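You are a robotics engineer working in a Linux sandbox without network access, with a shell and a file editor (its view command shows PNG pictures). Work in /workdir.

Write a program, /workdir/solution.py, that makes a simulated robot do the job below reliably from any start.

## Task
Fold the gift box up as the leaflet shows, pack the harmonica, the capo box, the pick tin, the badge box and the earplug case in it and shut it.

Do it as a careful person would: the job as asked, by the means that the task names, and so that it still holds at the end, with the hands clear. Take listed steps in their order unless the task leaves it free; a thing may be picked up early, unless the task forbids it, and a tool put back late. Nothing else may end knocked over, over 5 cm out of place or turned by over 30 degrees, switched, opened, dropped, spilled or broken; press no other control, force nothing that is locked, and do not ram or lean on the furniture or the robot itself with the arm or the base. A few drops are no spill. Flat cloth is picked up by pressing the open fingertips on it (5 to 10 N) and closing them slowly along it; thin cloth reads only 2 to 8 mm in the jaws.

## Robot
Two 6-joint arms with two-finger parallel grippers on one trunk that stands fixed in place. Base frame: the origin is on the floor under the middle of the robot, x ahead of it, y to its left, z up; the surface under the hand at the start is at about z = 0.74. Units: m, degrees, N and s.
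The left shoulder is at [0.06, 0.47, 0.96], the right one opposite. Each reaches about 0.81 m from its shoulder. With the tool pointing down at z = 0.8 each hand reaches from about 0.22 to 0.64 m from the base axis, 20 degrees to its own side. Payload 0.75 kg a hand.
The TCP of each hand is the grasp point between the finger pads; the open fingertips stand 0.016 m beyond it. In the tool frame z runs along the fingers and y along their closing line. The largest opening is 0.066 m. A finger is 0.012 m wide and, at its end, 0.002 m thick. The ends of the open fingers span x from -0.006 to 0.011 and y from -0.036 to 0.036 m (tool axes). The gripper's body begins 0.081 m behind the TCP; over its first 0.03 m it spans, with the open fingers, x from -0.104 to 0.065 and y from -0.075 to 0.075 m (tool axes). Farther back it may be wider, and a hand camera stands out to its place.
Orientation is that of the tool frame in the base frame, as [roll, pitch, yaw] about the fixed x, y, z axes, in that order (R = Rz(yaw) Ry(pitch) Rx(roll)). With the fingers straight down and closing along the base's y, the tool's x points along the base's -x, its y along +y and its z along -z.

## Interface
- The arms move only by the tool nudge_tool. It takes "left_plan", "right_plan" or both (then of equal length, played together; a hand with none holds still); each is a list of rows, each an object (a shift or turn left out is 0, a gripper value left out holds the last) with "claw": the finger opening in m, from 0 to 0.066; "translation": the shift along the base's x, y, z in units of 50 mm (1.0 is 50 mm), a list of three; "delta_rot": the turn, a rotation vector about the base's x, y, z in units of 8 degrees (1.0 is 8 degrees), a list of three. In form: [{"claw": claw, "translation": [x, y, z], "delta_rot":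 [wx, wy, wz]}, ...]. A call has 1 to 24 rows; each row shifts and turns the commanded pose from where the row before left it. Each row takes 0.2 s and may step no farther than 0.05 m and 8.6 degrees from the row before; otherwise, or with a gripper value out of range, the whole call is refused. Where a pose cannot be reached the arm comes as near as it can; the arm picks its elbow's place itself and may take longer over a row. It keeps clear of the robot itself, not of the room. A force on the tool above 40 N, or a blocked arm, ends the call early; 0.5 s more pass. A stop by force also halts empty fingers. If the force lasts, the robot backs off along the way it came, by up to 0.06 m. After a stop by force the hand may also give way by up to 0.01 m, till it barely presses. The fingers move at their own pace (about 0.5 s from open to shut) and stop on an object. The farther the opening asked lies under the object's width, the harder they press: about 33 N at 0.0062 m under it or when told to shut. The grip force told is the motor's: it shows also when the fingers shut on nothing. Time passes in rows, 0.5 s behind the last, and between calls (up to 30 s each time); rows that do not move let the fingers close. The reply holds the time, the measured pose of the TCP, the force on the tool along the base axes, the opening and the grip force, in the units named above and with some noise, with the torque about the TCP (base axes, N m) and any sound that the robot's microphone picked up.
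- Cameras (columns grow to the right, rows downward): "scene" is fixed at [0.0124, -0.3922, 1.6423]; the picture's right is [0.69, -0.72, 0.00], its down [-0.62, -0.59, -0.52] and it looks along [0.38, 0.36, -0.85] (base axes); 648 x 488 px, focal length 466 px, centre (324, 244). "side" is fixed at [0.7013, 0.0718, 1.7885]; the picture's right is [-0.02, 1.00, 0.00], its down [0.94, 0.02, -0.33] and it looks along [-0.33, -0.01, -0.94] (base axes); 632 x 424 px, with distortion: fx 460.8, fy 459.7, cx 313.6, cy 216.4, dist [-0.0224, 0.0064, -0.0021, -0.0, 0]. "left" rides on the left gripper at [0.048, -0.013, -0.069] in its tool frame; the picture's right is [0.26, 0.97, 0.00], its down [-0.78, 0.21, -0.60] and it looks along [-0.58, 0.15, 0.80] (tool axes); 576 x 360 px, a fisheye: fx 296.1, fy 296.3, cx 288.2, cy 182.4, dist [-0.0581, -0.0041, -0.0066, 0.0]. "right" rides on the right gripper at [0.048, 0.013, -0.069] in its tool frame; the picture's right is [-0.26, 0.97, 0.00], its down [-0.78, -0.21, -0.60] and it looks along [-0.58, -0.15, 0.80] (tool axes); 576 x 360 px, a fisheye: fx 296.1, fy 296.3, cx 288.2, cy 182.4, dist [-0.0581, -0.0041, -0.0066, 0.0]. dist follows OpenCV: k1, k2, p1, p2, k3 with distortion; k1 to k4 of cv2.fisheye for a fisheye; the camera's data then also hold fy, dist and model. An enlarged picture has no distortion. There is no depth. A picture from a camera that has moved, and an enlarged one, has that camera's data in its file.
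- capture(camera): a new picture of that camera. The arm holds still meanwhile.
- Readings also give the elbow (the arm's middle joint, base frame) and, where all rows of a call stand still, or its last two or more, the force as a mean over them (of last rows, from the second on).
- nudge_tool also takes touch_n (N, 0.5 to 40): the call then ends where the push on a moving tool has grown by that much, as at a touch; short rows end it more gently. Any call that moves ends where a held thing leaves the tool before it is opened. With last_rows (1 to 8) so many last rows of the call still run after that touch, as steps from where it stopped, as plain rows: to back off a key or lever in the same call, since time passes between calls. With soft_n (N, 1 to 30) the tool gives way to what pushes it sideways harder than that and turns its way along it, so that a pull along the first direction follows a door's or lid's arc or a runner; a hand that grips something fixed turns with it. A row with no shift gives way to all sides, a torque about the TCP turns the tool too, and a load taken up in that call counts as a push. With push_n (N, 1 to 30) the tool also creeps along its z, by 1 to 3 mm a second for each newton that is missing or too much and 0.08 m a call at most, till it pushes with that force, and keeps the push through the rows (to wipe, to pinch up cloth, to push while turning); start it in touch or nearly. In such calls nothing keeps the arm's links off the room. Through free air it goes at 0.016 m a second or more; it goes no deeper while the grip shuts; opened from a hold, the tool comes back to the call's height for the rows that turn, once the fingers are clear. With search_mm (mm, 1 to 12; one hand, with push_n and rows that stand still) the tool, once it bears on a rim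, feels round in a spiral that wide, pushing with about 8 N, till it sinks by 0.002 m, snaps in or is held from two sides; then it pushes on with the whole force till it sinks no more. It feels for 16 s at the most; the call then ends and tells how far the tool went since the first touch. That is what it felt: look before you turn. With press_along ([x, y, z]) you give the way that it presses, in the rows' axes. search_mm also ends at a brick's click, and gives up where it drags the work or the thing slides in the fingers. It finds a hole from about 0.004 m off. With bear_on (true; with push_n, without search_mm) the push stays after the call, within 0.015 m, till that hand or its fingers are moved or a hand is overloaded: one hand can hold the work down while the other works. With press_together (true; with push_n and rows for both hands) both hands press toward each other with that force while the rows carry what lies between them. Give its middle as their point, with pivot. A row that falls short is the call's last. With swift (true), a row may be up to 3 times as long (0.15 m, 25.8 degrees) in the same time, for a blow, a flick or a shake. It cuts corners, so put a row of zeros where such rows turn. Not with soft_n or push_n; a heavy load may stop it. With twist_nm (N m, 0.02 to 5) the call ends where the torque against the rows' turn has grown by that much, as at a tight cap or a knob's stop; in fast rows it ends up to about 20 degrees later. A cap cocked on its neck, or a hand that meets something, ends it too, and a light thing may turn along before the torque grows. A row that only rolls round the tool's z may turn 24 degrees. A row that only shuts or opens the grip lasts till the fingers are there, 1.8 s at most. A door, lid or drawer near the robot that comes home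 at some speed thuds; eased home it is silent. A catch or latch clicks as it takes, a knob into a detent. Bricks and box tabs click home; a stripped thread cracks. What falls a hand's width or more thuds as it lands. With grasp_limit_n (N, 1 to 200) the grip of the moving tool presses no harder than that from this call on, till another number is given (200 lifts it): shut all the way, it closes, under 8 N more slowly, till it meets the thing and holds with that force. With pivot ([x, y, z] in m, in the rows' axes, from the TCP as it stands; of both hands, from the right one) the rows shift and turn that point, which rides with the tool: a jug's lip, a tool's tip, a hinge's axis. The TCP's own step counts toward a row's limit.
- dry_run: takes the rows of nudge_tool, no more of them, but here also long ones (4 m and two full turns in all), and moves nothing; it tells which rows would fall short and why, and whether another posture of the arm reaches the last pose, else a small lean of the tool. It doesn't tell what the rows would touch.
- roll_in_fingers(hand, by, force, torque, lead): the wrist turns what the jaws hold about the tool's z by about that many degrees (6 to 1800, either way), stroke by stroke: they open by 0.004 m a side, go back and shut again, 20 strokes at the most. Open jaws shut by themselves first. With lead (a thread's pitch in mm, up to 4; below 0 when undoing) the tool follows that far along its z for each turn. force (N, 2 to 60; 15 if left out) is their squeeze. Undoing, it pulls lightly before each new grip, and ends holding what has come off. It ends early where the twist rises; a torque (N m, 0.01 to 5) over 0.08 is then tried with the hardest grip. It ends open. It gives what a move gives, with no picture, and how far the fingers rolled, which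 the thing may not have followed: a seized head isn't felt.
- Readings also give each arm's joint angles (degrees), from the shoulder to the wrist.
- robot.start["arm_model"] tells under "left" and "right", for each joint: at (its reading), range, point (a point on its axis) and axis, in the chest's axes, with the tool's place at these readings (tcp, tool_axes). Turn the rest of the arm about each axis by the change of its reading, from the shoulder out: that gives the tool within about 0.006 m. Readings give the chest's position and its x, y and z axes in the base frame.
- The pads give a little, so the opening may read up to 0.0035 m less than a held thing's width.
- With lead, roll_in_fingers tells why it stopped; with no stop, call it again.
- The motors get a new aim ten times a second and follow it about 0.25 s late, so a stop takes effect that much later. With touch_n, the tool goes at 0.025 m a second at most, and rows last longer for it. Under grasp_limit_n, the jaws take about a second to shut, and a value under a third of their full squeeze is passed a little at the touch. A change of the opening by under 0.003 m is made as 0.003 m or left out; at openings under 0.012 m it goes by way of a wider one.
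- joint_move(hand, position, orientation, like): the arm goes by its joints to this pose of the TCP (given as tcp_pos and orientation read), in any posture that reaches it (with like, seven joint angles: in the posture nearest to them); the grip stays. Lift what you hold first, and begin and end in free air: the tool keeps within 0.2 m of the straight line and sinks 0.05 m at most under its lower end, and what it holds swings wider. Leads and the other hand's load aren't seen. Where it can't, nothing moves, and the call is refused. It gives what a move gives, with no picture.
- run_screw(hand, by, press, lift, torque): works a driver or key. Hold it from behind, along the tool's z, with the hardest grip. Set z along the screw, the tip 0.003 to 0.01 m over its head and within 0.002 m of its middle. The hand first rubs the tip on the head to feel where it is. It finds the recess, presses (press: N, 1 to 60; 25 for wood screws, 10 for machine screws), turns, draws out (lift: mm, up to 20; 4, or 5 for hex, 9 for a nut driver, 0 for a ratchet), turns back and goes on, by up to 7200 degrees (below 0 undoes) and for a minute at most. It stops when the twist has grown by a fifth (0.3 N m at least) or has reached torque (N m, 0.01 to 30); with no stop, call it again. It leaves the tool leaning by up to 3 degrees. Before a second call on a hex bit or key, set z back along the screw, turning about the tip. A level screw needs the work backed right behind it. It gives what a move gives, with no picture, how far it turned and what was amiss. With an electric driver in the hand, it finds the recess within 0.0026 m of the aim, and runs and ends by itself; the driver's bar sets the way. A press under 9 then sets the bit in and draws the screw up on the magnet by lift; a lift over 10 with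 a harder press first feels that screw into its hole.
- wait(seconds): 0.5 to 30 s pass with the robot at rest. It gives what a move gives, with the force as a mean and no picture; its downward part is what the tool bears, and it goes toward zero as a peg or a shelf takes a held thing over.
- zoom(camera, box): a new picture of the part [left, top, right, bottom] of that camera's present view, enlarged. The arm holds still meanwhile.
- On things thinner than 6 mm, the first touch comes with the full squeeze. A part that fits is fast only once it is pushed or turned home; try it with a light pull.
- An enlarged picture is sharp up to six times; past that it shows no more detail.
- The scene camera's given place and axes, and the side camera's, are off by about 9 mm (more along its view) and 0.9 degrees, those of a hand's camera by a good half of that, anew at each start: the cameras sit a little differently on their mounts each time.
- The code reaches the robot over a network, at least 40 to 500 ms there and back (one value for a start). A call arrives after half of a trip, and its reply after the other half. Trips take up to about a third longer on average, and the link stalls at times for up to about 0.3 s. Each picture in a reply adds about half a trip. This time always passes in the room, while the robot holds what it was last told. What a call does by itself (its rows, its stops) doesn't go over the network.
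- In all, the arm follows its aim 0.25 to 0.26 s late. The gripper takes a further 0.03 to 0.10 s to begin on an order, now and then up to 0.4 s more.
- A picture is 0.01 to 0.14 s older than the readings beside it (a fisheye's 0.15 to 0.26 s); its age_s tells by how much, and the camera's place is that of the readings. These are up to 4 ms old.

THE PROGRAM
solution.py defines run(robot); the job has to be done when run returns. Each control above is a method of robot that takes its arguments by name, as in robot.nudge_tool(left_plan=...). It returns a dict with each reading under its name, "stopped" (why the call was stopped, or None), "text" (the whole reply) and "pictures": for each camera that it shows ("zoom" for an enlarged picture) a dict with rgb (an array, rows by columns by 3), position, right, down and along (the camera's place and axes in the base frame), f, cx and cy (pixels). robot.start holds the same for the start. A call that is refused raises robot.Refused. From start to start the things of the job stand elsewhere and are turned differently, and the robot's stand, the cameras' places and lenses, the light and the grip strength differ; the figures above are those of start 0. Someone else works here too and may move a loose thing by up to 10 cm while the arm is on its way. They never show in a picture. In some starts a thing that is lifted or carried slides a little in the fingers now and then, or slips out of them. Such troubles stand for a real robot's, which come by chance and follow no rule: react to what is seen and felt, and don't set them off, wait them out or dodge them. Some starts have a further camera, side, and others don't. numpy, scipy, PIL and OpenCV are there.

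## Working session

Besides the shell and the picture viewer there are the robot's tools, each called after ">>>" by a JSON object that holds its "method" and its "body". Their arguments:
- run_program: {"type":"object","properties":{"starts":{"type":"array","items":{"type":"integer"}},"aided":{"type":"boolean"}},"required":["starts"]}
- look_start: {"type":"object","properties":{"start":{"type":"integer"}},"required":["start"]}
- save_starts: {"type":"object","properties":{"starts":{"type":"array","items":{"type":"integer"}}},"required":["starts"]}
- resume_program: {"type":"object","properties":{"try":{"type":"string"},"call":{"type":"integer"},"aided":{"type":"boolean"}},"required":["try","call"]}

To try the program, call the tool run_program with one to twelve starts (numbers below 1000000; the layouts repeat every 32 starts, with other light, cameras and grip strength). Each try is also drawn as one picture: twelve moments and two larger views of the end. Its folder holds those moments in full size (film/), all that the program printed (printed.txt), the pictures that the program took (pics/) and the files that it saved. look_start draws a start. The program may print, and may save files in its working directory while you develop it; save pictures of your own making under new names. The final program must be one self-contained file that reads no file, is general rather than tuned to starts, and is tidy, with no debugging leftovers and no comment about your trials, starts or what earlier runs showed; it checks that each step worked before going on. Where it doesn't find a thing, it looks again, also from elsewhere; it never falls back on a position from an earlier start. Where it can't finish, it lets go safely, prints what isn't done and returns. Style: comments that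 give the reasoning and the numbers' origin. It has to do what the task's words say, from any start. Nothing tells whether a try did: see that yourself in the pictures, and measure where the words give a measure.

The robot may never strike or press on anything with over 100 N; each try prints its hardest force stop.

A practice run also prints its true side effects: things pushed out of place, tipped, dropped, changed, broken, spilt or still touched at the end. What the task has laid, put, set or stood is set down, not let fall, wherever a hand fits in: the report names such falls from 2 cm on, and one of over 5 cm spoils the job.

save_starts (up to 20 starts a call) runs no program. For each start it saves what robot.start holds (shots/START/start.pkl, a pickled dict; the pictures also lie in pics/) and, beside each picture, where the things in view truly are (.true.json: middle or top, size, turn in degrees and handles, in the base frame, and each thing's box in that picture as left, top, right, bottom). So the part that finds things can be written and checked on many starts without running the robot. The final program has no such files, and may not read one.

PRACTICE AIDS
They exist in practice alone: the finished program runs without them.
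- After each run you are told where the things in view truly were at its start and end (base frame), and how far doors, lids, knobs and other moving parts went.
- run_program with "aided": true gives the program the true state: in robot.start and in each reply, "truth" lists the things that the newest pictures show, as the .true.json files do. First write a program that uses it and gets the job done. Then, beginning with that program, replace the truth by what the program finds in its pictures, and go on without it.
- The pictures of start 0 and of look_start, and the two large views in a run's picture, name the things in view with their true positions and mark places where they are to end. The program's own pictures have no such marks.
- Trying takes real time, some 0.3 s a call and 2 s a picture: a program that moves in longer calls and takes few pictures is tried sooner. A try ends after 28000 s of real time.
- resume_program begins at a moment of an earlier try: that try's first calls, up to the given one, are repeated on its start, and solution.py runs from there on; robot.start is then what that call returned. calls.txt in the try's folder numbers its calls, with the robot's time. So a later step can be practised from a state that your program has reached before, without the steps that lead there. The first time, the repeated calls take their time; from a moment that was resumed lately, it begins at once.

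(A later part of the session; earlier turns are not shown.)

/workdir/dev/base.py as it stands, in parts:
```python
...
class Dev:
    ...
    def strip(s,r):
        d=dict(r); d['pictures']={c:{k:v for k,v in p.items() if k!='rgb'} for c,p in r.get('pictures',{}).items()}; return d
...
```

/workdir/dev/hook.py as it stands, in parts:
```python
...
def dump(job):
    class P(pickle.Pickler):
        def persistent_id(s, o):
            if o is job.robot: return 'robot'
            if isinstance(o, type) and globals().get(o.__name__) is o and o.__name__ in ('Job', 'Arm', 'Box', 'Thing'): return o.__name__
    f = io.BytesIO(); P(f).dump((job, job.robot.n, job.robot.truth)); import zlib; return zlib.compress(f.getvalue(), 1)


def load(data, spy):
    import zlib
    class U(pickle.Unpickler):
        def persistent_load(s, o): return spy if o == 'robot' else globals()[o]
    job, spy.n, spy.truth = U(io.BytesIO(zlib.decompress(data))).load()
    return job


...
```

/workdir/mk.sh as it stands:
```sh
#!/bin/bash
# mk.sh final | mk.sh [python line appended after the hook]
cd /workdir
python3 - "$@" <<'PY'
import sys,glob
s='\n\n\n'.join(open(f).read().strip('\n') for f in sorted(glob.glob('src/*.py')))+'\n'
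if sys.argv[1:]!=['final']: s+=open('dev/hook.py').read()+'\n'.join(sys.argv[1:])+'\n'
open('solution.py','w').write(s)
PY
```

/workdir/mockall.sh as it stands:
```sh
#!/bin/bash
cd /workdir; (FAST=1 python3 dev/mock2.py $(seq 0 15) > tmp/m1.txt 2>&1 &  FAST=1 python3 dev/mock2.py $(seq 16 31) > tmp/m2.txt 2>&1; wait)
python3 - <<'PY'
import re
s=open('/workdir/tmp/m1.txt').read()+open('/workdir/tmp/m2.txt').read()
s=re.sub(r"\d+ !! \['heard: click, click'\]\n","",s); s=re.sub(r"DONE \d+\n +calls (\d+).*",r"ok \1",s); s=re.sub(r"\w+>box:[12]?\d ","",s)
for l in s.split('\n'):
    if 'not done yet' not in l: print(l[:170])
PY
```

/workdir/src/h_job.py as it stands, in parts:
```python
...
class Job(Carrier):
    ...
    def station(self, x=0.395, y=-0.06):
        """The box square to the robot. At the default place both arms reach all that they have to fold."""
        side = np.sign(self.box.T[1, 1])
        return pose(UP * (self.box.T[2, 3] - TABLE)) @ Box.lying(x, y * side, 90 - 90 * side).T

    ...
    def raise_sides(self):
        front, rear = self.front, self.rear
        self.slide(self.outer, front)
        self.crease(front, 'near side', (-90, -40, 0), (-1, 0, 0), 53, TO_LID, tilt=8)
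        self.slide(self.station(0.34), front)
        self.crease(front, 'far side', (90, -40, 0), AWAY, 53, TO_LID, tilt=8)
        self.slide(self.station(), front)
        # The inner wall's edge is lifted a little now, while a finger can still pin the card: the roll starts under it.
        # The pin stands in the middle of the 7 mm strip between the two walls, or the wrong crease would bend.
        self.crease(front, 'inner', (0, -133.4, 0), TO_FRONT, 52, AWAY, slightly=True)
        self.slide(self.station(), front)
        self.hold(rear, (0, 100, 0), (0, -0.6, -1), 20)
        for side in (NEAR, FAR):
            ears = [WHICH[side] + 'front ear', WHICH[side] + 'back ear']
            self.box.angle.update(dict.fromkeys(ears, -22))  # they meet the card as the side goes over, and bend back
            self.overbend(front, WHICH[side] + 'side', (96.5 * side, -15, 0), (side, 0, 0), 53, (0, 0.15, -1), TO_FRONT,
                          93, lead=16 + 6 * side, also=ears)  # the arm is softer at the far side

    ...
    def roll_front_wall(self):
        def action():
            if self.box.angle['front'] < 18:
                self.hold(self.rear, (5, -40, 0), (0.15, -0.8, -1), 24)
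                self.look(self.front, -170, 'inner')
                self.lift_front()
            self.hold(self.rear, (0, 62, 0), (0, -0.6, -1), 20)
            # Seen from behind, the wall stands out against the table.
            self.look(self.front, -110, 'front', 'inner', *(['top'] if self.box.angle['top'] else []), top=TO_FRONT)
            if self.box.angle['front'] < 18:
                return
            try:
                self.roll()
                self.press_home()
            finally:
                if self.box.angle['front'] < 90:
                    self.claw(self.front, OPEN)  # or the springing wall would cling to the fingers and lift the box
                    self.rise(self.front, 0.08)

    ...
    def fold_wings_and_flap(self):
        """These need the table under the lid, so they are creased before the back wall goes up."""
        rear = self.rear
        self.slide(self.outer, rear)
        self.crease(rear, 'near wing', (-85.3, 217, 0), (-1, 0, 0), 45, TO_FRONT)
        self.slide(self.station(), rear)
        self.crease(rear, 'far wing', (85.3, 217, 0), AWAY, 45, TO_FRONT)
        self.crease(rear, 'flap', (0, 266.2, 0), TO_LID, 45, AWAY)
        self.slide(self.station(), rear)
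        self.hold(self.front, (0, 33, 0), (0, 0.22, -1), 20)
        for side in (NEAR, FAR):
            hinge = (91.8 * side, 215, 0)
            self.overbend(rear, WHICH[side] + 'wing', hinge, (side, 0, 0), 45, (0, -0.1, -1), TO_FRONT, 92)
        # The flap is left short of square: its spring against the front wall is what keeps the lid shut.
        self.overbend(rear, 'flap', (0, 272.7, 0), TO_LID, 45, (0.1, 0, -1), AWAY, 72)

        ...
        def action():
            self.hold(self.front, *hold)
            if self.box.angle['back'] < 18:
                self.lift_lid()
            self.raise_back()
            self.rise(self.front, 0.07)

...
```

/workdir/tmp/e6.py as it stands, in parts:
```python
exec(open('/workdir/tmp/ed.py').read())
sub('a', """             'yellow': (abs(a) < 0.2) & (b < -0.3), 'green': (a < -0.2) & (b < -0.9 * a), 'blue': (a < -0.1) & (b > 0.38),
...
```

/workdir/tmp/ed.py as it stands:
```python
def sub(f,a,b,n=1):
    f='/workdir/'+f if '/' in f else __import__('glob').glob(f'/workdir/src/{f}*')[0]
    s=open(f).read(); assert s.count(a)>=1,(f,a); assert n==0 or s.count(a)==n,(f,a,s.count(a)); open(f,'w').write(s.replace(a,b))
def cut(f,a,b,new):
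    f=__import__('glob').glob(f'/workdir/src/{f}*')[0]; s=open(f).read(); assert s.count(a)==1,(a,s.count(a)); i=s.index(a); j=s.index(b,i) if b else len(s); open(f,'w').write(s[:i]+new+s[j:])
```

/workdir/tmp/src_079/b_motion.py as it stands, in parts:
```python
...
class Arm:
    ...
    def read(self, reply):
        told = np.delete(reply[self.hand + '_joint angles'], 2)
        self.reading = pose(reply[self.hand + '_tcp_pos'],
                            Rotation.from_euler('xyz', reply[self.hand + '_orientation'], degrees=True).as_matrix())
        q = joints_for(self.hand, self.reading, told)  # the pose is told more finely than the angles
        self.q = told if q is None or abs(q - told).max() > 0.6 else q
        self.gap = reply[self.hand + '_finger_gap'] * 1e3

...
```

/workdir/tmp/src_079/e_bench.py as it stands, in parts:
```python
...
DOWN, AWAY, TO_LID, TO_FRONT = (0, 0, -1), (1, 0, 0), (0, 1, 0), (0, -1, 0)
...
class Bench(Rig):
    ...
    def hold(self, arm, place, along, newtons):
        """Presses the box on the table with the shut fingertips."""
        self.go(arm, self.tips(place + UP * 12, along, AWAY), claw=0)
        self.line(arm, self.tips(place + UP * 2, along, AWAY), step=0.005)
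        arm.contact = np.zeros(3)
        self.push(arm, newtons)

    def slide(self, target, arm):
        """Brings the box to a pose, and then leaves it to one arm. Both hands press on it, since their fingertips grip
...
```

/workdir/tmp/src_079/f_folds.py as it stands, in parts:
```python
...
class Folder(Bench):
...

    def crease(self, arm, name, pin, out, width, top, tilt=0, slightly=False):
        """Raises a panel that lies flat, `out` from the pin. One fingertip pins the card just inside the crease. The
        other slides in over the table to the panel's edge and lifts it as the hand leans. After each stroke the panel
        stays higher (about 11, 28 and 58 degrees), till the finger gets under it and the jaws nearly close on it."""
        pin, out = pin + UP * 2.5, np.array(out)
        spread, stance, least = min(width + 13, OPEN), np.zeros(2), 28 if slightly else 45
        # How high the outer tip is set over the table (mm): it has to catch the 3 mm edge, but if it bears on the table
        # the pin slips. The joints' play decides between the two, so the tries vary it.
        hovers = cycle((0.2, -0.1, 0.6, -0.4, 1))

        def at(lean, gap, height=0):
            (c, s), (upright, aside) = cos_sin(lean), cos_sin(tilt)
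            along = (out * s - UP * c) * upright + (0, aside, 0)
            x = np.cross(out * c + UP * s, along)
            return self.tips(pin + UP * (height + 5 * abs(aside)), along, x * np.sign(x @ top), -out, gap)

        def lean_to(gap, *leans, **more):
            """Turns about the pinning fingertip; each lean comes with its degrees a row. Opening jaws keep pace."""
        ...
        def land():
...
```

```bash
cd /workdir && cat > tmp/cr.py <<'EOF'
import sys,glob,pickle,numpy as np,re,collections
np.set_printoptions(precision=0,suppress=True)
rows=[]
for a in sys.argv[1:]:
  for d in sorted(glob.glob(f'/workdir/runs/{int(a):03d}_*')):
    try: L=pickle.load(open(d+'/log.pkl','rb'))
    except Exception: continue
    line='';hands=[];box=None;b0=None;tries=collections.Counter();st0=None
    for r in L:
        st=[s.split(':')[0] for s in r['stack']]; hands=r.get('hands') or hands
        for t in r['truth'] or []:
            if t['name']=='gift box': box=np.array(t['centre'][:2])*1e3
        if 'crease' not in st: continue
        if 'land' in st and 'fit' in r: b0=box; bx=r['box'][0][:2,3]*1e3
        if 'land' in st and hands and 'arms' in r:
            A=r['arms'][hands[0]]; T=A['T']; w=T[:3,3]-T[:3,2]*0.2157-np.array([0.06,0.47*(1 if hands[0]=='left' else -1),0.96]); st0=np.linalg.norm(w)
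        if 'strokes' in st:
            g=r['arms'][hands[0]]['gap']; line+=(' c' if 'claw' in st else ',')+f'{g:.0f}'+('!' if r['text'] else '')
        if 'raised' in st and 'fit' in r:
            m=re.search(r'([a-z ]+):(-?\d+)(\((-?\d+)\))?$',r['fit'])
            if not m: continue
            name=m.group(1).strip(); tries[name]+=1; true=int(m.group(4) or m.group(2))
            rows.append((name,d[14:],r['n'],tries[name],true,bx,st0,box-b0,line)); line=''
for name in ('near side','far side','inner','near wing','far wing','flap'):
    R=[r for r in rows if r[0]==name]; least=26 if name=='inner' else 43
    print(name,' '.join(f"try{k}: {sum(r[4]>=least for r in R if r[3]==k)}/{sum(r[3]==k for r in R)}" for k in range(1,7)))
    for r in R:
        if r[4]<least or r[3]>1: print('   ',r[1],r[2],'try',r[3],'angle',r[4],r[5],f'{r[6]:.3f}',r[7],r[8][:70])
pickle.dump(rows,open('/workdir/tmp/cr.pkl','wb'))
EOF
python3 tmp/cr.py 72 73 74 75 76 81
```

```text
near side try1: 32/50 try2: 16/19 try3: 2/3 try4: 1/1 try5: 0/0 try6: 0/0
    073_start51 172 try 1 angle 30 [411. -60.] 0.403 [7. 2.]  c57,57,52,54,66,66 c53,53,49,52,66,66 c47,46,45,48,66,66 c43,34!
    073_start51 188 try 2 angle 68 [417. -58.] 0.414 [6. 2.]  c37,25,3,2,66
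    073_start53 138 try 1 angle 9 [444. -62.] 0.421 [ 0. -1.]  c58,58,42
    073_start53 166 try 2 angle 56 [444. -63.] 0.427 [ 3. -2.]  c58,58,50,52,66,66 c50,50,46,49,66,66 c44,42,24,2,66
    073_start54 163 try 1 angle 33 [414. -62.] 0.403 [26. -1.]  c59,59,54,56,66,66 c55,55,49,52,66,66 c47,47,45,48!
    073_start54 179 try 2 angle 67 [440. -63.] 0.429 [ 4. -2.]  c36,28,3,3,66
    073_start58 165 try 1 angle 28 [431. -59.] 0.414 [25.  7.]  c56,56,54,57,66,66 c55,55,50,52,66,66 c47,46,45,48,66,66 c44,33!
    073_start58 188 try 2 angle 38 [456. -52.] 0.444 [11. -2.]  c55,53,40,44,66,66 c40,27
    073_start58 203 try 3 angle 48 [468. -54.] 0.450 [11.  3.]  c20,3,3,66
    074_start75 131 try 1 angle 0 [408. -59.] 0.404 [-4. -1.]  c58,58,40
    074_start75 148 try 2 angle 8 [404. -60.] 0.401 [-3. -1.]  c58,58,41
    074_start75 191 try 3 angle 53 [401. -61.] 0.401 [5. 3.]  c58,58,50,52,66,66 c51,51,49,51,66,66 c46,46,45,48,66,66 c44,38,26,4,
    074_start81 146 try 1 angle 34 [441. -58.] 0.425 [23. -1.]  c59,59,55,56,64,64 c55,55,50,52,66,66 c47,46,45,48!
    074_start81 162 try 2 angle 65 [464. -59.] 0.448 [ 6. -1.]  c48,42,4,2,66
    075_start107 131 try 1 angle 10 [412. -61.] 0.407 [-2. -1.]  c60,60,41
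    075_start107 171 try 2 angle 59 [410. -61.] 0.413 [6. 2.]  c58,58,49,52,65,66 c49,49,47,50,66,66 c45,45,43,46,66,66 c42,37,35,43
    075_start67 175 try 1 angle 7 [445. -61.] 0.424 [-1.  0.]  c57,57,41
    075_start67 212 try 2 angle 61 [445. -61.] 0.424 [-2.  3.]  c57,57,52,55,66,66 c53,53,49,52,66,66 c46,46,44,48,66,66 c44,31,18,2,
    075_start72 140 try 1 angle 7 [428. -65.] 0.410 [-2.  0.]  c58,58,42
    075_start72 181 try 2 angle 52 [427. -65.] 0.407 [ 6. -1.]  c59,59,52,53,66,66 c51,51,48,50,66,66 c46,45,42,45,66,66 c42,36,29,3,
    075_start74 148 try 1 angle 34 [436. -56.] 0.422 [ 2. -1.]  c56,56,53,55,66,66 c54,53,49,51,66,66 c46,46,44,47,66,66 c42,32!
    075_start74 164 try 2 angle 64 [438. -58.] 0.428 [7. 2.]  c31,18,9,3,66
    075_start76 181 try 1 angle 7 [417. -63.] 0.405 [-3.  0.]  c58,58,41
    075_start76 217 try 2 angle 67 [415. -64.] 0.402 [6. 1.]  c56,56,50,52,66,66 c52,52,49,52,66,66 c46,46,44,48,66,66 c43,36,7,3,6
    075_start80 159 try 1 angle 37 [443. -63.] 0.421 [7. 0.]  c58,58,55,57,64,64 c56,55,49,51,66,66 c47,47,45,51,66,66 c44,44,41,48
    075_start80 175 try 2 angle 68 [450. -64.] 0.433 [ 5. -1.]  c40,27,4,3,66
    075_start84 192 try 1 angle 30 [417.  56.] 0.414 [10.  3.]  c59,59,56,58,66,66 c55,55,49,52,66,66 c47,47,45,48,66,66!
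    075_start84 208 try 2 angle 65 [426.  58.] 0.422 [-2. -2.]  c48,42,4,2,66
    076_start101 183 try 2 angle 69 [422. -60.] 0.428 [19.  4.]  c22,18,3,2,66
    076_start111 138 try 1 angle 9 [410. -62.] 0.407 [-2. -1.]  c59,59,41
    076_start111 154 try 2 angle 10 [408. -63.] 0.410 [16.  4.]  c58,58,18,0,66
    076_start111 170 try 3 angle 21 [425. -60.] 0.416 [-4. -4.]  c49,48,47,50,66
    076_start111 198 try 4 angle 61 [420. -64.] 0.415 [3. 1.]  c53,53,46,49,66,66 c44,44,41,49,66,66 c42,28,14,3,66
    076_start119 142 try 1 angle 0 [411. -60.] 0.406 [-4. -2.]  c58,58,42
    076_start119 178 try 2 angle 54 [407. -62.] 0.404 [3. 2.]  c59,59,52,55,66,66 c54,54,49,52,66,66 c47,47,44,48,66,66 c44,36,24,3,
    076_start139 147 try 1 angle 5 [409. -59.] 0.405 [-4. -2.]  c59,59,41
    076_start139 183 try 2 angle 60 [405. -61.] 0.401 [4. 5.]  c58,58,50,52,66,66 c51,51,49,52,66,66 c46,46,44,48,66,66 c44,43,19,3,
    076_start140 185 try 1 angle 8 [416. -62.] 0.405 [0. 0.]  c56,56,39
    076_start140 213 try 2 angle 59 [416. -61.] 0.413 [1. 2.]  c57,57,49,52,66,66 c48,47,46,49,66,66 c44,38,22,2,66
    076_start97 184 try 1 angle 10 [439. -61.] 0.421 [-4. -2.]  c60,60,43
    076_start97 212 try 2 angle 68 [435. -64.] 0.423 [ 4. -1.]  c58,58,49,52,66,66 c47,46,44,47,66,66 c44,35,3,2,66
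far side try1: 42/50 try2: 8/8 try3: 0/0 try4: 0/0 try5: 0/0 try6: 0/0
    073_start51 223 try 1 angle 3 [348. -59.] 0.543 [4. 1.]  c59,59,40
    073_start51 261 try 2 angle 58 [353. -58.] 0.547 [1. 0.]  c58,58,50,52,66,66 c51,50,49,51,66,66 c47,46,44,48,66,66 c43,29,20,4,
    073_start53 201 try 1 angle 11 [346. -61.] 0.538 [-1. -1.]  c57,57,41
    073_start53 229 try 2 angle 66 [344. -62.] 0.524 [-2.  0.]  c58,57,49,51,66,66 c48,47,45,51,66,66 c44,40,4,3,66
    074_start61 214 try 1 angle 6 [346. -59.] 0.541 [3. 0.]  c58,58,41
    074_start61 250 try 2 angle 61 [350. -59.] 0.547 [ 1. -2.]  c55,54,52,54,66,66 c53,53,48,51,66,66 c46,46,43,46,66,66 c42,30,17,3,
    074_start75 226 try 1 angle 11 [346. -59.] 0.538 [-1. -1.]  c58,58,41
    074_start75 254 try 2 angle 58 [345. -61.] 0.522 [-2. -3.]  c58,58,49,52,66,66 c49,48,46,48,66,66 c44,32,19,3,66
    075_start73 245 try 1 angle 42 [350. -60.] 0.544 [-3. -1.]  c56,56,55,57,66,66 c56,56,49,51,66,66 c49,49,48,50,66,66 c46,46,44,46
    075_start73 261 try 2 angle 68 [347. -62.] 0.527 [-5.  3.]  c43,32,3,3,66
    076_start111 232 try 1 angle 10 [346. -60.] 0.539 [-4. -1.]  c57,57,41
    076_start111 260 try 2 angle 58 [343. -62.] 0.523 [ 2. -3.]  c56,56,49,52,66,66 c48,48,45,47,66,66 c44,33,20,3,66
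    076_start120 219 try 1 angle 36 [350. -58.] 0.544 [-4.  2.]  c56,56,54,56,66,66 c56,56,49,52,66,66 c48,48,46,48,66,66 c44,43,41,44
    076_start120 235 try 2 angle 65 [346. -57.] 0.526 [-6.  0.]  c43,33,8,2,66
    081_start211 221 try 1 angle 6 [346. -60.] 0.540 [6. 2.]  c59,59,41
    081_start211 258 try 2 angle 56 [352. -59.] 0.549 [ 1. -1.]  c57,57,49,52,66,66 c50,50,49,51,66,66 c46,45,44,47,66,66 c43,32,22,3,
inner try1: 48/50 try2: 3/3 try3: 0/0 try4: 0/0 try5: 0/0 try6: 0/0
    073_start49 226 try 1 angle 24 [346. -59.] 0.367 [-32.  12.]  c53,52,52,54,66,66 c53,52,51,52,65,65 c51,51,48,51,66,65 c47,47,44,46
    073_start49 248 try 2 angle 38 [315. -47.] 0.382 [2. 4.]  c48,48,43,46,65,65 c42,40,38,40,66
    073_start53 271 try 1 angle 19 [342. -63.] 0.368 [-20.   7.]  c55,55,54,55,66,66 c55,55,53,55,65,65 c54,54,52,54,63,63 c52,52,48,50
    073_start53 305 try 2 angle 42 [323. -55.] 0.383 [4. 0.]  c51,51,48,50,65,66 c48,48,44,47,65,65 c44,40,37,39,65,65 c41,38,36,37
    075_start107 299 try 2 angle 31 [393. -58.] 0.416 [0. 2.]  c46,46,41,45,65
near wing try1: 28/50 try2: 18/22 try3: 2/4 try4: 2/2 try5: 0/0 try6: 0/0
    073_start46 488 try 1 angle 4 [425. -60.] 0.396 [-4.  3.]  c51,51,32
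    073_start46 526 try 2 angle 53 [421. -58.] 0.389 [ 2. -1.]  c49,49,46,48,58,58 c48,47,41,43,58,58 c39,38,36,39,58,58 c35,25,24,4,
    073_start50 592 try 1 angle 4 [409. -58.] 0.386 [-1.  0.]  c51,51,33
    073_start50 631 try 2 angle 66 [407. -59.] 0.385 [ 3. -1.]  c51,51,42,45,58,58 c45,45,42,44,58,58 c40,40,37,39,58,58 c36,22,7,3,5
    073_start56 475 try 1 angle 6 [428. -60.] 0.400 [-2.  0.]  c51,51,32
    073_start56 513 try 2 angle 61 [426. -61.] 0.395 [6. 2.]  c50,50,47,50,58,58 c46,46,40,43,58,59 c38,37,35,38,58,58 c34,14,13,3,
    074_start59 486 try 1 angle 5 [410. -60.] 0.390 [-2.  0.]  c51,51,34
    074_start59 524 try 2 angle 58 [409. -61.] 0.386 [6. 3.]  c51,51,48,51,58,58 c50,49,40,43,58,58 c39,38,36,38,58,58 c35,23,16,3,
    074_start60 461 try 1 angle 8 [425. -56.] 0.395 [-1. -1.]  c49,49,34
    074_start60 499 try 2 angle 53 [426. -57.] 0.394 [3. 1.]  c49,49,46,48,58,58 c47,47,40,42,58,58 c38,38,36,38,58,58 c34,19,23,4,
    074_start61 513 try 1 angle 1 [411. -61.] 0.389 [-3.  2.]  c51,51,32
    074_start61 546 try 2 angle 69 [408. -60.] 0.385 [3. 1.]  c51,51,48,49,58,58 c49,49,41,43,58,58 c39,31,2,2,59
    074_start66 473 try 1 angle 0 [411. -65.] 0.393 [-5.  2.]  c52,52,32
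    074_start66 511 try 2 angle 55 [407. -64.] 0.386 [1. 4.]  c49,49,47,49,58,58 c48,48,41,44,58,58 c39,39,37,39,58,58 c35,22,22,2,
    074_start70 483 try 1 angle 8 [430. -62.] 0.402 [ 1. -1.]  c49,49,32
    074_start70 515 try 2 angle 66 [430. -64.] 0.404 [-1.  2.]  c50,50,46,48,58,58 c47,46,39,42,58,58 c38,33,3,2,58
    074_start75 563 try 1 angle 0 [411. -55.] 0.386 [-4.  1.]  c53,53,32
    074_start75 582 try 2 angle 0 [408. -55.] 0.383 [-4.  2.]  c52,52,31
    074_start75 601 try 3 angle 0 [404. -53.] 0.380 [-2. -1.]  c51,51,33
    074_start75 640 try 4 angle 66 [402. -54.] 0.378 [4. 2.]  c49,49,46,48,58,58 c48,47,41,44,58,58 c40,40,36,40,58,58 c36,24,4,2,5
    074_start81 477 try 1 angle 8 [428. -60.] 0.400 [-3.  2.]  c53,53,34
    074_start81 515 try 2 angle 67 [425. -58.] 0.394 [ 3. -3.]  c56,56,45,47,58,58 c46,46,41,43,58,58 c38,38,36,38,58,58 c35,25,5,2,5
    074_start83 481 try 1 angle 8 [412. -59.] 0.388 [-1.  0.]  c50,50,34
    074_start83 521 try 2 angle 53 [410. -60.] 0.388 [4. 4.]  c53,50,42,45,58,58 c43,43,40,43,58,58 c39,37,35,38,58,59 c33,18,24,3,
    075_start67 537 try 1 angle 0 [435. -60.] 0.401 [-3.  1.]  c51,51,33
    075_start67 555 try 2 angle 8 [432. -59.] 0.398 [-2. -1.]  c50,50,34
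    075_start67 585 try 3 angle 67 [431. -60.] 0.404 [ 7. -1.]  c51,51,42,44,56,56 c41,41,39,41,58,58 c37,32,4,2,58
    075_start68 492 try 1 angle 4 [411. -55.] 0.384 [ 0. -1.]  c51,51,34
    075_start68 530 try 2 angle 57 [410. -56.] 0.383 [1. 0.]  c52,52,49,50,59,59 c51,51,41,43,58,58 c39,39,36,39,58,57 c34,26,23,2,
    075_start72 504 try 1 angle 0 [427. -56.] 0.397 [-4.  1.]  c51,51,32
    075_start72 542 try 2 angle 67 [423. -55.] 0.390 [3. 0.]  c50,50,46,48,58,58 c46,46,42,44,58,58 c40,40,37,39,58,58 c35,28,3,3,5
    075_start74 486 try 1 angle 5 [428. -59.] 0.398 [-2.  1.]  c51,51,34
    075_start74 525 try 2 angle 65 [427. -59.] 0.396 [5. 1.]  c51,51,44,46,58,58 c46,46,41,43,58,58 c40,38,36,38,58,58 c34,24,7,2,5
    075_start76 538 try 1 angle 0 [413. -57.] 0.387 [-4.  1.]  c52,52,33
    075_start76 557 try 2 angle 4 [409. -56.] 0.386 [-3.  1.]  c51,51,32
    075_start76 595 try 3 angle 59 [406. -56.] 0.384 [5. 1.]  c52,52,46,48,58,58 c46,45,41,44,58,58 c38,38,35,38,58,58 c28,15,16,3,
    076_start109 498 try 1 angle 3 [425. -60.] 0.394 [-4.  2.]  c52,52,32
    076_start109 536 try 2 angle 55 [422. -58.] 0.392 [3. 0.]  c50,50,42,45,58,58 c43,43,41,44,58,59 c39,39,38,40,58,58 c35,23,23,2,
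    076_start120 502 try 1 angle 4 [432. -61.] 0.401 [-4.  2.]  c52,52,31
    076_start120 540 try 2 angle 52 [429. -60.] 0.397 [2. 0.]  c54,54,49,51,58,58 c50,50,44,46,58,58 c42,42,35,38,58,58 c34,19,25,4,
    076_start122 451 try 1 angle 7 [433. -60.] 0.402 [-4.  2.]  c51,51,33
    076_start122 495 try 2 angle 52 [429. -58.] 0.397 [ 5. -1.]  c51,51,47,49,58,58 c48,48,40,43,58,58 c38,38,36,39,58,58 c35,27,28,10
    076_start140 533 try 1 angle 0 [410. -57.] 0.388 [-4.  2.]  c53,53,32
    076_start140 551 try 2 angle 0 [405. -55.] 0.383 [-5.  3.]  c53,53,31
    076_start140 571 try 3 angle 0 [400. -53.] 0.380 [-4.  1.]  c52,52,33
    076_start140 609 try 4 angle 68 [397. -52.] 0.374 [6. 2.]  c50,50,47,49,58,58 c48,48,41,44,58,58 c40,39,36,39,58,58 c35,25,3,2,5
    081_start202 480 try 1 angle 6 [428. -60.] 0.399 [-2.  0.]  c50,50,33
    081_start202 512 try 2 angle 67 [426. -60.] 0.395 [2. 0.]  c52,50,47,49,58,58 c47,47,42,45,58,58 c41,30,3,3,58
    081_start209 446 try 1 angle 8 [432. -58.] 0.399 [-3.  1.]  c52,52,33
    081_start209 484 try 2 angle 61 [429. -57.] 0.395 [4. 4.]  c49,49,45,48,58,58 c46,46,40,42,58,58 c37,37,34,37,58,58 c32,18,14,2,
far wing try1: 30/50 try2: 15/20 try3: 2/5 try4: 3/3 try5: 0/0 try6: 0/0
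    073_start46 563 try 1 angle 5 [401. -61.] 0.561 [1. 1.]  c51,51,32
    073_start46 601 try 2 angle 60 [403. -61.] 0.565 [0. 2.]  c52,50,48,49,58,58 c49,49,41,43,58,58 c39,39,38,40,58,58 c36,22,14,3,
    073_start47 563 try 1 angle 11 [401. -61.] 0.562 [3. 1.]  c50,50,34
    073_start47 593 try 2 angle 58 [404. -61.] 0.550 [ 1. -5.]  c49,49,41,43,57,57 c40,39,37,40,58,58 c36,28,18,6,58
    073_start50 668 try 1 angle 6 [400. -59.] 0.558 [2. 1.]  c50,50,33
    073_start50 701 try 2 angle 62 [403. -59.] 0.560 [2. 3.]  c50,50,42,44,58,58 c43,43,40,42,58,58 c39,34,11,2,58
    073_start51 600 try 1 angle 1 [398. -61.] 0.563 [3. 0.]  c49,49,31
    073_start51 619 try 2 angle 1 [402. -62.] 0.569 [ 5. -1.]  c50,50,33
    073_start51 639 try 3 angle 8 [407. -63.] 0.573 [ 4. -1.]  c48,48,32
    073_start51 672 try 4 angle 58 [410. -64.] 0.579 [ 0. -2.]  c50,49,42,44,58,58 c43,42,40,43,58,58 c37,28,18,4,59
    073_start54 554 try 1 angle 5 [401. -61.] 0.560 [2. 0.]  c48,48,31
    073_start54 592 try 2 angle 65 [403. -62.] 0.565 [4. 0.]  c47,46,44,45,58,58 c46,46,41,43,58,58 c40,39,36,39,58,58 c33,19,9,3,5
    073_start58 572 try 1 angle 0 [401. -62.] 0.559 [ 2. -1.]  c50,50,30
    073_start58 611 try 2 angle 63 [403. -62.] 0.564 [ 0. -4.]  c51,50,48,50,57,57 c50,50,41,43,58,58 c41,40,37,39,58,58 c36,18,10,3,
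    074_start60 535 try 1 angle 6 [403. -60.] 0.560 [2. 1.]  c50,50,30
    074_start60 573 try 2 angle 57 [406. -59.] 0.563 [0. 1.]  c48,48,46,48,58,58 c47,47,41,43,58,58 c39,39,37,40,58,58 c37,30,18,4,
    074_start61 583 try 1 angle 5 [400. -60.] 0.560 [ 3. -1.]  c51,51,32
    074_start61 622 try 2 angle 71 [403. -62.] 0.567 [ 3. -1.]  c50,49,42,44,58,58 c43,43,41,43,58,58 c39,36,25,2,59,59 c20,11,2,2,59
    074_start66 548 try 1 angle 0 [401. -61.] 0.561 [ 3. -1.]  c50,50,33
    074_start66 567 try 2 angle 0 [405. -63.] 0.567 [ 4. -1.]  c50,50,32
    074_start66 587 try 3 angle 0 [408. -64.] 0.570 [ 4. -1.]  c50,50,31
    074_start66 626 try 4 angle 66 [412. -65.] 0.579 [2. 2.]  c48,48,44,46,58,58 c48,48,41,44,58,58 c42,42,38,40,58,58 c37,24,8,3,5
    074_start70 568 try 1 angle 4 [399. -62.] 0.561 [4. 2.]  c50,50,32
    074_start70 607 try 2 angle 64 [403. -60.] 0.560 [ 1. -1.]  c50,49,42,44,57,58 c43,43,41,43,58,58 c38,38,36,39,58,58 c35,26,10,2,
    075_start68 567 try 1 angle 0 [404. -58.] 0.562 [4. 0.]  c50,50,31
    075_start68 586 try 2 angle 4 [408. -58.] 0.567 [5. 1.]  c50,50,33
    075_start68 625 try 3 angle 65 [413. -57.] 0.568 [ 5. -4.]  c50,50,42,45,58,58 c43,43,41,44,58,58 c39,39,36,39,57,57 c36,22,9,3,5
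    075_start71 555 try 1 angle 0 [399. -61.] 0.559 [2. 0.]  c51,51,33
    075_start71 574 try 2 angle 8 [402. -61.] 0.565 [2. 1.]  c50,50,31
    075_start71 604 try 3 angle 60 [404. -61.] 0.553 [ 1. -1.]  c51,51,41,44,58,58 c40,40,37,40,58,58 c37,27,15,4,58
    075_start74 561 try 1 angle 5 [405. -61.] 0.562 [ 4. -1.]  c50,50,32
    075_start74 599 try 2 angle 59 [408. -63.] 0.569 [-1. -3.]  c49,49,45,46,58,58 c47,46,41,43,58,58 c41,40,36,38,58,58 c33,15,16,4,
    076_start117 592 try 1 angle 0 [404. -61.] 0.563 [2. 1.]  c51,51,33
    076_start117 611 try 2 angle 5 [407. -61.] 0.569 [3. 0.]  c50,49,33
    076_start117 631 try 3 angle 6 [410. -60.] 0.566 [5. 1.]  c51,51,30
    076_start117 670 try 4 angle 64 [415. -60.] 0.575 [ 5. -1.]  c48,48,44,45,57,58 c46,46,40,43,58,58 c39,38,35,38,57,58 c34,21,9,2,5
    076_start118 547 try 1 angle 4 [399. -61.] 0.558 [2. 0.]  c51,51,32
    076_start118 587 try 2 angle 61 [401. -62.] 0.563 [ 2. -5.]  c49,49,47,49,58,58 c48,48,41,43,58,58 c39,38,36,39,58,58 c36,27,13,3,
    076_start119 562 try 1 angle 3 [399. -60.] 0.558 [3. 0.]  c51,51,30
    076_start119 601 try 2 angle 61 [403. -62.] 0.567 [1. 3.]  c48,48,44,46,58,58 c45,45,41,43,58,58 c39,39,37,40,58,58 c35,29,14,3,
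    076_start139 560 try 1 angle 5 [398. -61.] 0.560 [2. 0.]  c50,50,30
    076_start139 599 try 2 angle 66 [400. -62.] 0.560 [-1.  5.]  c51,50,48,50,58,58 c50,50,40,42,59,59 c41,41,35,38,58,58 c35,25,6,3,5
    076_start140 645 try 1 angle 3 [397. -57.] 0.552 [2. 0.]  c51,51,31
    076_start140 685 try 2 angle 66 [400. -57.] 0.555 [0. 4.]  c50,50,48,49,59,58 c49,49,41,43,58,58 c40,40,36,39,58,58 c36,26,7,2,5
    081_start209 520 try 1 angle 6 [404. -59.] 0.558 [1. 0.]  c50,50,31
    081_start209 559 try 2 angle 62 [406. -59.] 0.561 [1. 4.]  c49,48,46,48,58,59 c49,49,41,43,59,59 c41,41,37,40,57,58 c37,24,13,3,
    081_start211 580 try 1 angle 6 [401. -61.] 0.561 [ 2. -1.]  c50,50,32
    081_start211 619 try 2 angle 63 [403. -62.] 0.565 [ 4. -2.]  c50,50,48,50,58,59 c49,49,41,43,58,58 c40,39,36,39,58,58 c35,23,11,3,
flap try1: 35/50 try2: 13/15 try3: 1/2 try4: 1/1 try5: 0/0 try6: 0/0
    073_start37 589 try 1 angle 6 [405. -66.] 0.404 [-1.  6.]  c50,50,34
    073_start37 628 try 2 angle 63 [405. -60.] 0.399 [ 1. -4.]  c50,50,46,49,58,58 c48,48,41,44,58,58 c40,39,36,39,58,58 c35,22,10,3,
    073_start51 691 try 1 angle 5 [411. -66.] 0.421 [-1.  6.]  c51,51,32
    073_start51 731 try 2 angle 63 [410. -60.] 0.415 [-4. -3.]  c50,50,44,47,58,58 c45,45,40,43,58,58 c38,37,35,38,58,58 c32,19,12,2,
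    074_start60 591 try 1 angle 4 [406. -58.] 0.407 [0. 4.]  c51,51,33
    074_start60 629 try 2 angle 61 [406. -55.] 0.403 [ 2. -3.]  c51,50,48,50,58,58 c50,49,43,45,58,58 c40,40,35,38,58,58 c32,14,13,4,
    074_start61 641 try 1 angle 9 [405. -62.] 0.411 [0. 4.]  c50,50,32
    074_start61 671 try 2 angle 68 [406. -58.] 0.415 [-1. -3.]  c52,52,42,44,58,59 c42,41,38,40,58,58 c35,26,3,2,59
    074_start63 561 try 1 angle 9 [405. -55.] 0.400 [0. 5.]  c49,49,34
    074_start63 597 try 2 angle 55 [405. -50.] 0.403 [-2.  1.]  c50,50,41,44,58,58 c40,40,38,41,58,58 c37,37,36,38,58,58 c33,20,21,2,
    074_start70 625 try 1 angle 8 [404. -61.] 0.406 [0. 4.]  c51,50,33
    074_start70 663 try 2 angle 66 [404. -58.] 0.403 [-2.  0.]  c50,50,42,44,58,58 c43,42,41,43,58,59 c39,38,37,39,57,57 c36,24,4,3,5
    074_start75 714 try 1 angle 0 [394. -60.] 0.398 [0. 6.]  c51,51,33
    074_start75 732 try 2 angle 1 [394. -54.] 0.392 [0. 6.]  c51,51,32
    074_start75 751 try 3 angle 5 [394. -48.] 0.389 [-1.  6.]  c51,51,32
    074_start75 789 try 4 angle 67 [393. -42.] 0.382 [ 0. -6.]  c48,48,43,44,57,57 c43,43,41,43,58,58 c38,38,36,39,57,57 c34,27,3,2,5
    075_start68 643 try 1 angle 0 [418. -61.] 0.419 [0. 8.]  c51,51,32
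    075_start68 661 try 2 angle 8 [418. -53.] 0.411 [-1.  5.]  c51,51,32
    075_start68 691 try 3 angle 68 [418. -48.] 0.410 [ 2. -2.]  c49,48,42,44,58,58 c41,40,38,41,57,58 c37,28,3,2,59
    075_start73 625 try 1 angle 5 [402. -57.] 0.404 [0. 6.]  c51,51,32
    075_start73 663 try 2 angle 63 [402. -51.] 0.399 [ 1. -1.]  c50,50,48,50,58,58 c48,48,43,45,58,58 c40,38,35,38,58,58 c33,21,10,3,
    075_start74 618 try 1 angle 5 [408. -65.] 0.412 [1. 4.]  c51,51,32
    075_start74 658 try 2 angle 63 [408. -61.] 0.410 [ 0. -4.]  c51,51,43,45,58,58 c44,44,41,43,58,58 c39,39,36,39,58,58 c33,23,10,2,
    076_start109 611 try 1 angle 6 [405. -62.] 0.406 [0. 4.]  c52,51,34
    076_start109 649 try 2 angle 60 [404. -58.] 0.402 [-1. -6.]  c50,50,46,48,58,58 c47,46,40,43,58,58 c38,38,35,38,58,59 c33,17,14,3,
    076_start117 688 try 1 angle 0 [420. -61.] 0.421 [0. 5.]  c50,50,32
    076_start117 727 try 2 angle 62 [420. -56.] 0.416 [-3.  0.]  c54,46,44,46,58,58 c44,44,41,44,57,58 c39,37,34,37,58,58 c27,19,11,2,
    076_start119 619 try 1 angle 5 [403. -57.] 0.411 [0. 5.]  c52,52,34
    076_start119 657 try 2 angle 60 [403. -53.] 0.407 [ 2. -7.]  c50,50,42,44,58,58 c44,43,41,43,58,58 c38,37,35,38,58,58 c25,10,14,3,
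    076_start139 617 try 1 angle 8 [398. -56.] 0.399 [-1.  5.]  c50,50,33
    076_start139 653 try 2 angle 64 [398. -52.] 0.404 [ 3. -3.]  c52,50,41,44,59,59 c43,42,39,42,58,58 c38,37,35,38,58,58 c29,18,10,2,
    076_start140 705 try 1 angle 5 [400. -54.] 0.398 [-1.  5.]  c50,50,32
    076_start140 743 try 2 angle 67 [400. -49.] 0.390 [ 1. -3.]  c49,49,45,48,58,58 c46,46,41,44,58,58 c40,40,36,39,58,58 c35,19,6,2,5
```

```bash
cd /workdir && python3 - <<'EOF'
import pickle,re,collections
rows=pickle.load(open('tmp/cr.pkl','rb'))
# how much the first stroke lifted (gap fall) on tries that worked, by try number
for name in ('near side','far side','inner','near wing','far wing','flap'):
    for k in (1,2,4):
        R=[r for r in rows if r[0]==name and r[3]==k and r[4]>=(26 if name=='inner' else 43)]
        g=[list(map(int,re.findall(r'\d+',r[8].split(' c')[1]))) for r in R]
        g=[(x[0]-x[2],r[8].count('c')) for x,r in zip(g,R) if x[0]>=47 and len(x)>2]
        if g: print(name,k,'n',len(g),'weak first stroke',sum(a<=4 for a,_ in g),'strokes',dict(collections.Counter(b for _,b in g)))
EOF
cat > tmp/e1.py <<'EOF'
exec(open('/workdir/tmp/ed.py').read())
sub('f', "    def crease(self, arm, name, pin, out, width, top, tilt=0, slightly=False):", "    def crease(self, arm, name, station, pin, out, width, top, tilt=0, slightly=False):")
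sub('f', '''        # How high the outer tip is set over the table (mm): it has to catch the 3 mm edge, but if it bears on the table
        # the pin slips. The joints' play decides between the two, so the tries vary it.
        hovers = cycle((0.2, -0.1, 0.6, -0.4, 1))
''', '''        # How high the outer tip is set over the table (mm): it has to catch the 3 mm edge low down, but if it bears
        # hard on the table the pin slips. The joints' play decides between the two, so the tries vary it.
        hovers = cycle((-0.1, -0.4, 0.2, -0.7))
''')
sub('f', '''        def action():
            land()
''', '''        def action():
            self.slide(station, arm)  # on every try, as a stroke that misses drags the box some millimetres
            land()
''')
cut('h', "        self.slide(self.outer, front)\n        self.crease(front, 'near side'", "        # The inner wall's edge is lifted", '''        self.crease(front, 'near side', self.outer, (-90, -40, 0), (-1, 0, 0), 53, TO_LID, tilt=8)
        self.crease(front, 'far side', self.station(0.34), (90, -40, 0), AWAY, 53, TO_LID, tilt=8)
''')
sub('h', "self.crease(front, 'inner', (0,", "self.crease(front, 'inner', self.station(), (0,")
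cut('h', "        self.slide(self.outer, rear)\n", "        self.slide(self.station(), rear)\n        self.hold(self.front, (0, 33", '''        self.crease(rear, 'near wing', self.outer, (-85.3, 217, 0), (-1, 0, 0), 45, TO_FRONT)
        self.crease(rear, 'far wing', self.station(0.385), (85.3, 217, 0), AWAY, 45, TO_FRONT)
        self.crease(rear, 'flap', self.station(), (0, 266.2, 0), TO_LID, 45, AWAY)
''')
EOF
python3 tmp/e1.py && diff -r tmp/src_079 src; ./mk.sh && time ./mockall.sh
```

```text
near side 1 n 32 weak first stroke 21 strokes {5: 18, 4: 14}
near side 2 n 11 weak first stroke 0 strokes {3: 3, 1: 2, 5: 2, 4: 4}
near side 4 n 1 weak first stroke 0 strokes {3: 1}
far side 1 n 42 weak first stroke 37 strokes {5: 12, 4: 30}
far side 2 n 6 weak first stroke 1 strokes {4: 3, 3: 3}
inner 1 n 48 weak first stroke 48 strokes {5: 48}
inner 2 n 2 weak first stroke 1 strokes {2: 1, 4: 1}
near wing 1 n 28 weak first stroke 24 strokes {4: 17, 5: 11}
near wing 2 n 18 weak first stroke 11 strokes {4: 14, 3: 3, 5: 1}
near wing 4 n 2 weak first stroke 2 strokes {4: 2}
far wing 1 n 30 weak first stroke 28 strokes {4: 22, 5: 8}
far wing 2 n 15 weak first stroke 11 strokes {4: 13, 3: 2}
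far wing 4 n 3 weak first stroke 2 strokes {3: 1, 4: 2}
flap 1 n 35 weak first stroke 26 strokes {4: 29, 5: 6}
flap 2 n 13 weak first stroke 5 strokes {4: 12, 3: 1}
flap 4 n 1 weak first stroke 0 strokes {4: 1}
diff -r tmp/src_079/f_folds.py src/f_folds.py
22c22
<     def crease(self, arm, name, pin, out, width, top, tilt=0, slightly=False):
---
>     def crease(self, arm, name, station, pin, out, width, top, tilt=0, slightly=False):
28,30c28,30
<         # How high the outer tip is set over the table (mm): it has to catch the 3 mm edge, but if it bears on the table
<         # the pin slips. The joints' play decides between the two, so the tries vary it.
<         hovers = cycle((0.2, -0.1, 0.6, -0.4, 1))
---
>         # How high the outer tip is set over the table (mm): it has to catch the 3 mm edge low down, but if it bears
>         # hard on the table the pin slips. The joints' play decides between the two, so the tries vary it.
>         hovers = cycle((-0.1, -0.4, 0.2, -0.7))
91a92
>             self.slide(station, arm)  # on every try, as a stroke that misses drags the box some millimetres
diff -r tmp/src_079/h_job.py src/h_job.py
46,50c46,47
<         self.slide(self.outer, front)
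<         self.crease(front, 'near side', (-90, -40, 0), (-1, 0, 0), 53, TO_LID, tilt=8)
<         self.slide(self.station(0.34), front)
<         self.crease(front, 'far side', (90, -40, 0), AWAY, 53, TO_LID, tilt=8)
<         self.slide(self.station(), front)
---
>         self.crease(front, 'near side', self.outer, (-90, -40, 0), (-1, 0, 0), 53, TO_LID, tilt=8)
>         self.crease(front, 'far side', self.station(0.34), (90, -40, 0), AWAY, 53, TO_LID, tilt=8)
53c50
<         self.crease(front, 'inner', (0, -133.4, 0), TO_FRONT, 52, AWAY, slightly=True)
---
>         self.crease(front, 'inner', self.station(), (0, -133.4, 0), TO_FRONT, 52, AWAY, slightly=True)
106,110c103,105
<         self.slide(self.outer, rear)
<         self.crease(rear, 'near wing', (-85.3, 217, 0), (-1, 0, 0), 45, TO_FRONT)
<         self.slide(self.station(), rear)
<         self.crease(rear, 'far wing', (85.3, 217, 0), AWAY, 45, TO_FRONT)
<         self.crease(rear, 'flap', (0, 266.2, 0), TO_LID, 45, AWAY)
---
>         self.crease(rear, 'near wing', self.outer, (-85.3, 217, 0), (-1, 0, 0), 45, TO_FRONT)
>         self.crease(rear, 'far wing', self.station(0.385), (85.3, 217, 0), AWAY, 45, TO_FRONT)
>         self.crease(rear, 'flap', self.station(), (0, 266.2, 0), TO_LID, 45, AWAY)
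192c187
<         except Trouble as trouble:
---
>         except (Trouble, ValueError) as trouble:  # the latter comes from a fit that has nothing to work on
0 harm:10 pick:12 capo>box:inf capo:inf PULL pick>box:31 ok 690
1 capo:10 pick:15 badg:6 pick>box:31 ok 700
2 capo:18 pick:6 harm>box:inf harm:inf PULL pick>box:31 ok 691
3 harm:16 capo:3 badg:inf PULL badg:13 pick>box:46 ok 705
4 capo:13 badg:8 ok 686
5 pick:9 badg:9 ok 686
6 pick:15 pick>box:31 ok 672
7 harm:5 capo:9 earp:4 ok 698
8 pick:9 badg:10 harm>box:46 pick>box:31 ok 687
9 harm:4 capo:8 badg:8 ok 699
10 capo:15 pick:5 pick>box:31 ok 684
11 harm:3 pick>box:31 ok 670
12 harm:5 capo:5 badg:14 earp:10 pick>box:38 ok 712
13 harm:18 capo:6 pick:3 pick>box:31 badg>box:41 ok 701
14 capo:13 pick:2 pick>box:31 ok 684
15 harm:5 earp:5 ok 683
16 capo:6 pick:12 earp:7 harm>box:135 harm:158 PULL pick>box:31 ok 707
17 pick:11 badg:4 pick>box:31 ok 685
18 capo:6 pick:6 badg:10 earp:4 pick>box:31 ok 712
19 harm:6 pick:13 badg:10 pick>box:31 ok 700
20 badg:14 earp:5 ok 685
     find_all/calib/park {'left r': -594}
21 capo:5 pick:8 pick>box:31 ok 685
22 capo:6 earp:17 ok 685
23 harm:8 badg:8 pick>box:31 ok 686
24 pick:5 badg:3 ok 684
25 harm:2 pick:8 earp:3 pick>box:31 ok 698
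26 badg:4 capo>box:inf capo:inf PULL capo>box:37 ok 677
27 capo:12 badg:3 ok 686
28 badg:11 ok 668
29 harm:6 capo:10 pick:5 ok 697
30 pick:7 badg:4 ok 687
31 pick:14 harm>box:45 pick>box:31 ok 671

real	4m47.932s
user	9m17.595s
sys	0m6.433s
```

```bash
cd /workdir && ./mk.sh final && awk 'length>120' solution.py | wc -l && python3 -c "import solution" && cp solution.py tmp/solution_082.py && rm -rf tmp/src_082 && cp -r src tmp/src_082 && md5sum solution.py
```

```text
0
d1f4c86908cd932834b5348842883529  solution.py
```

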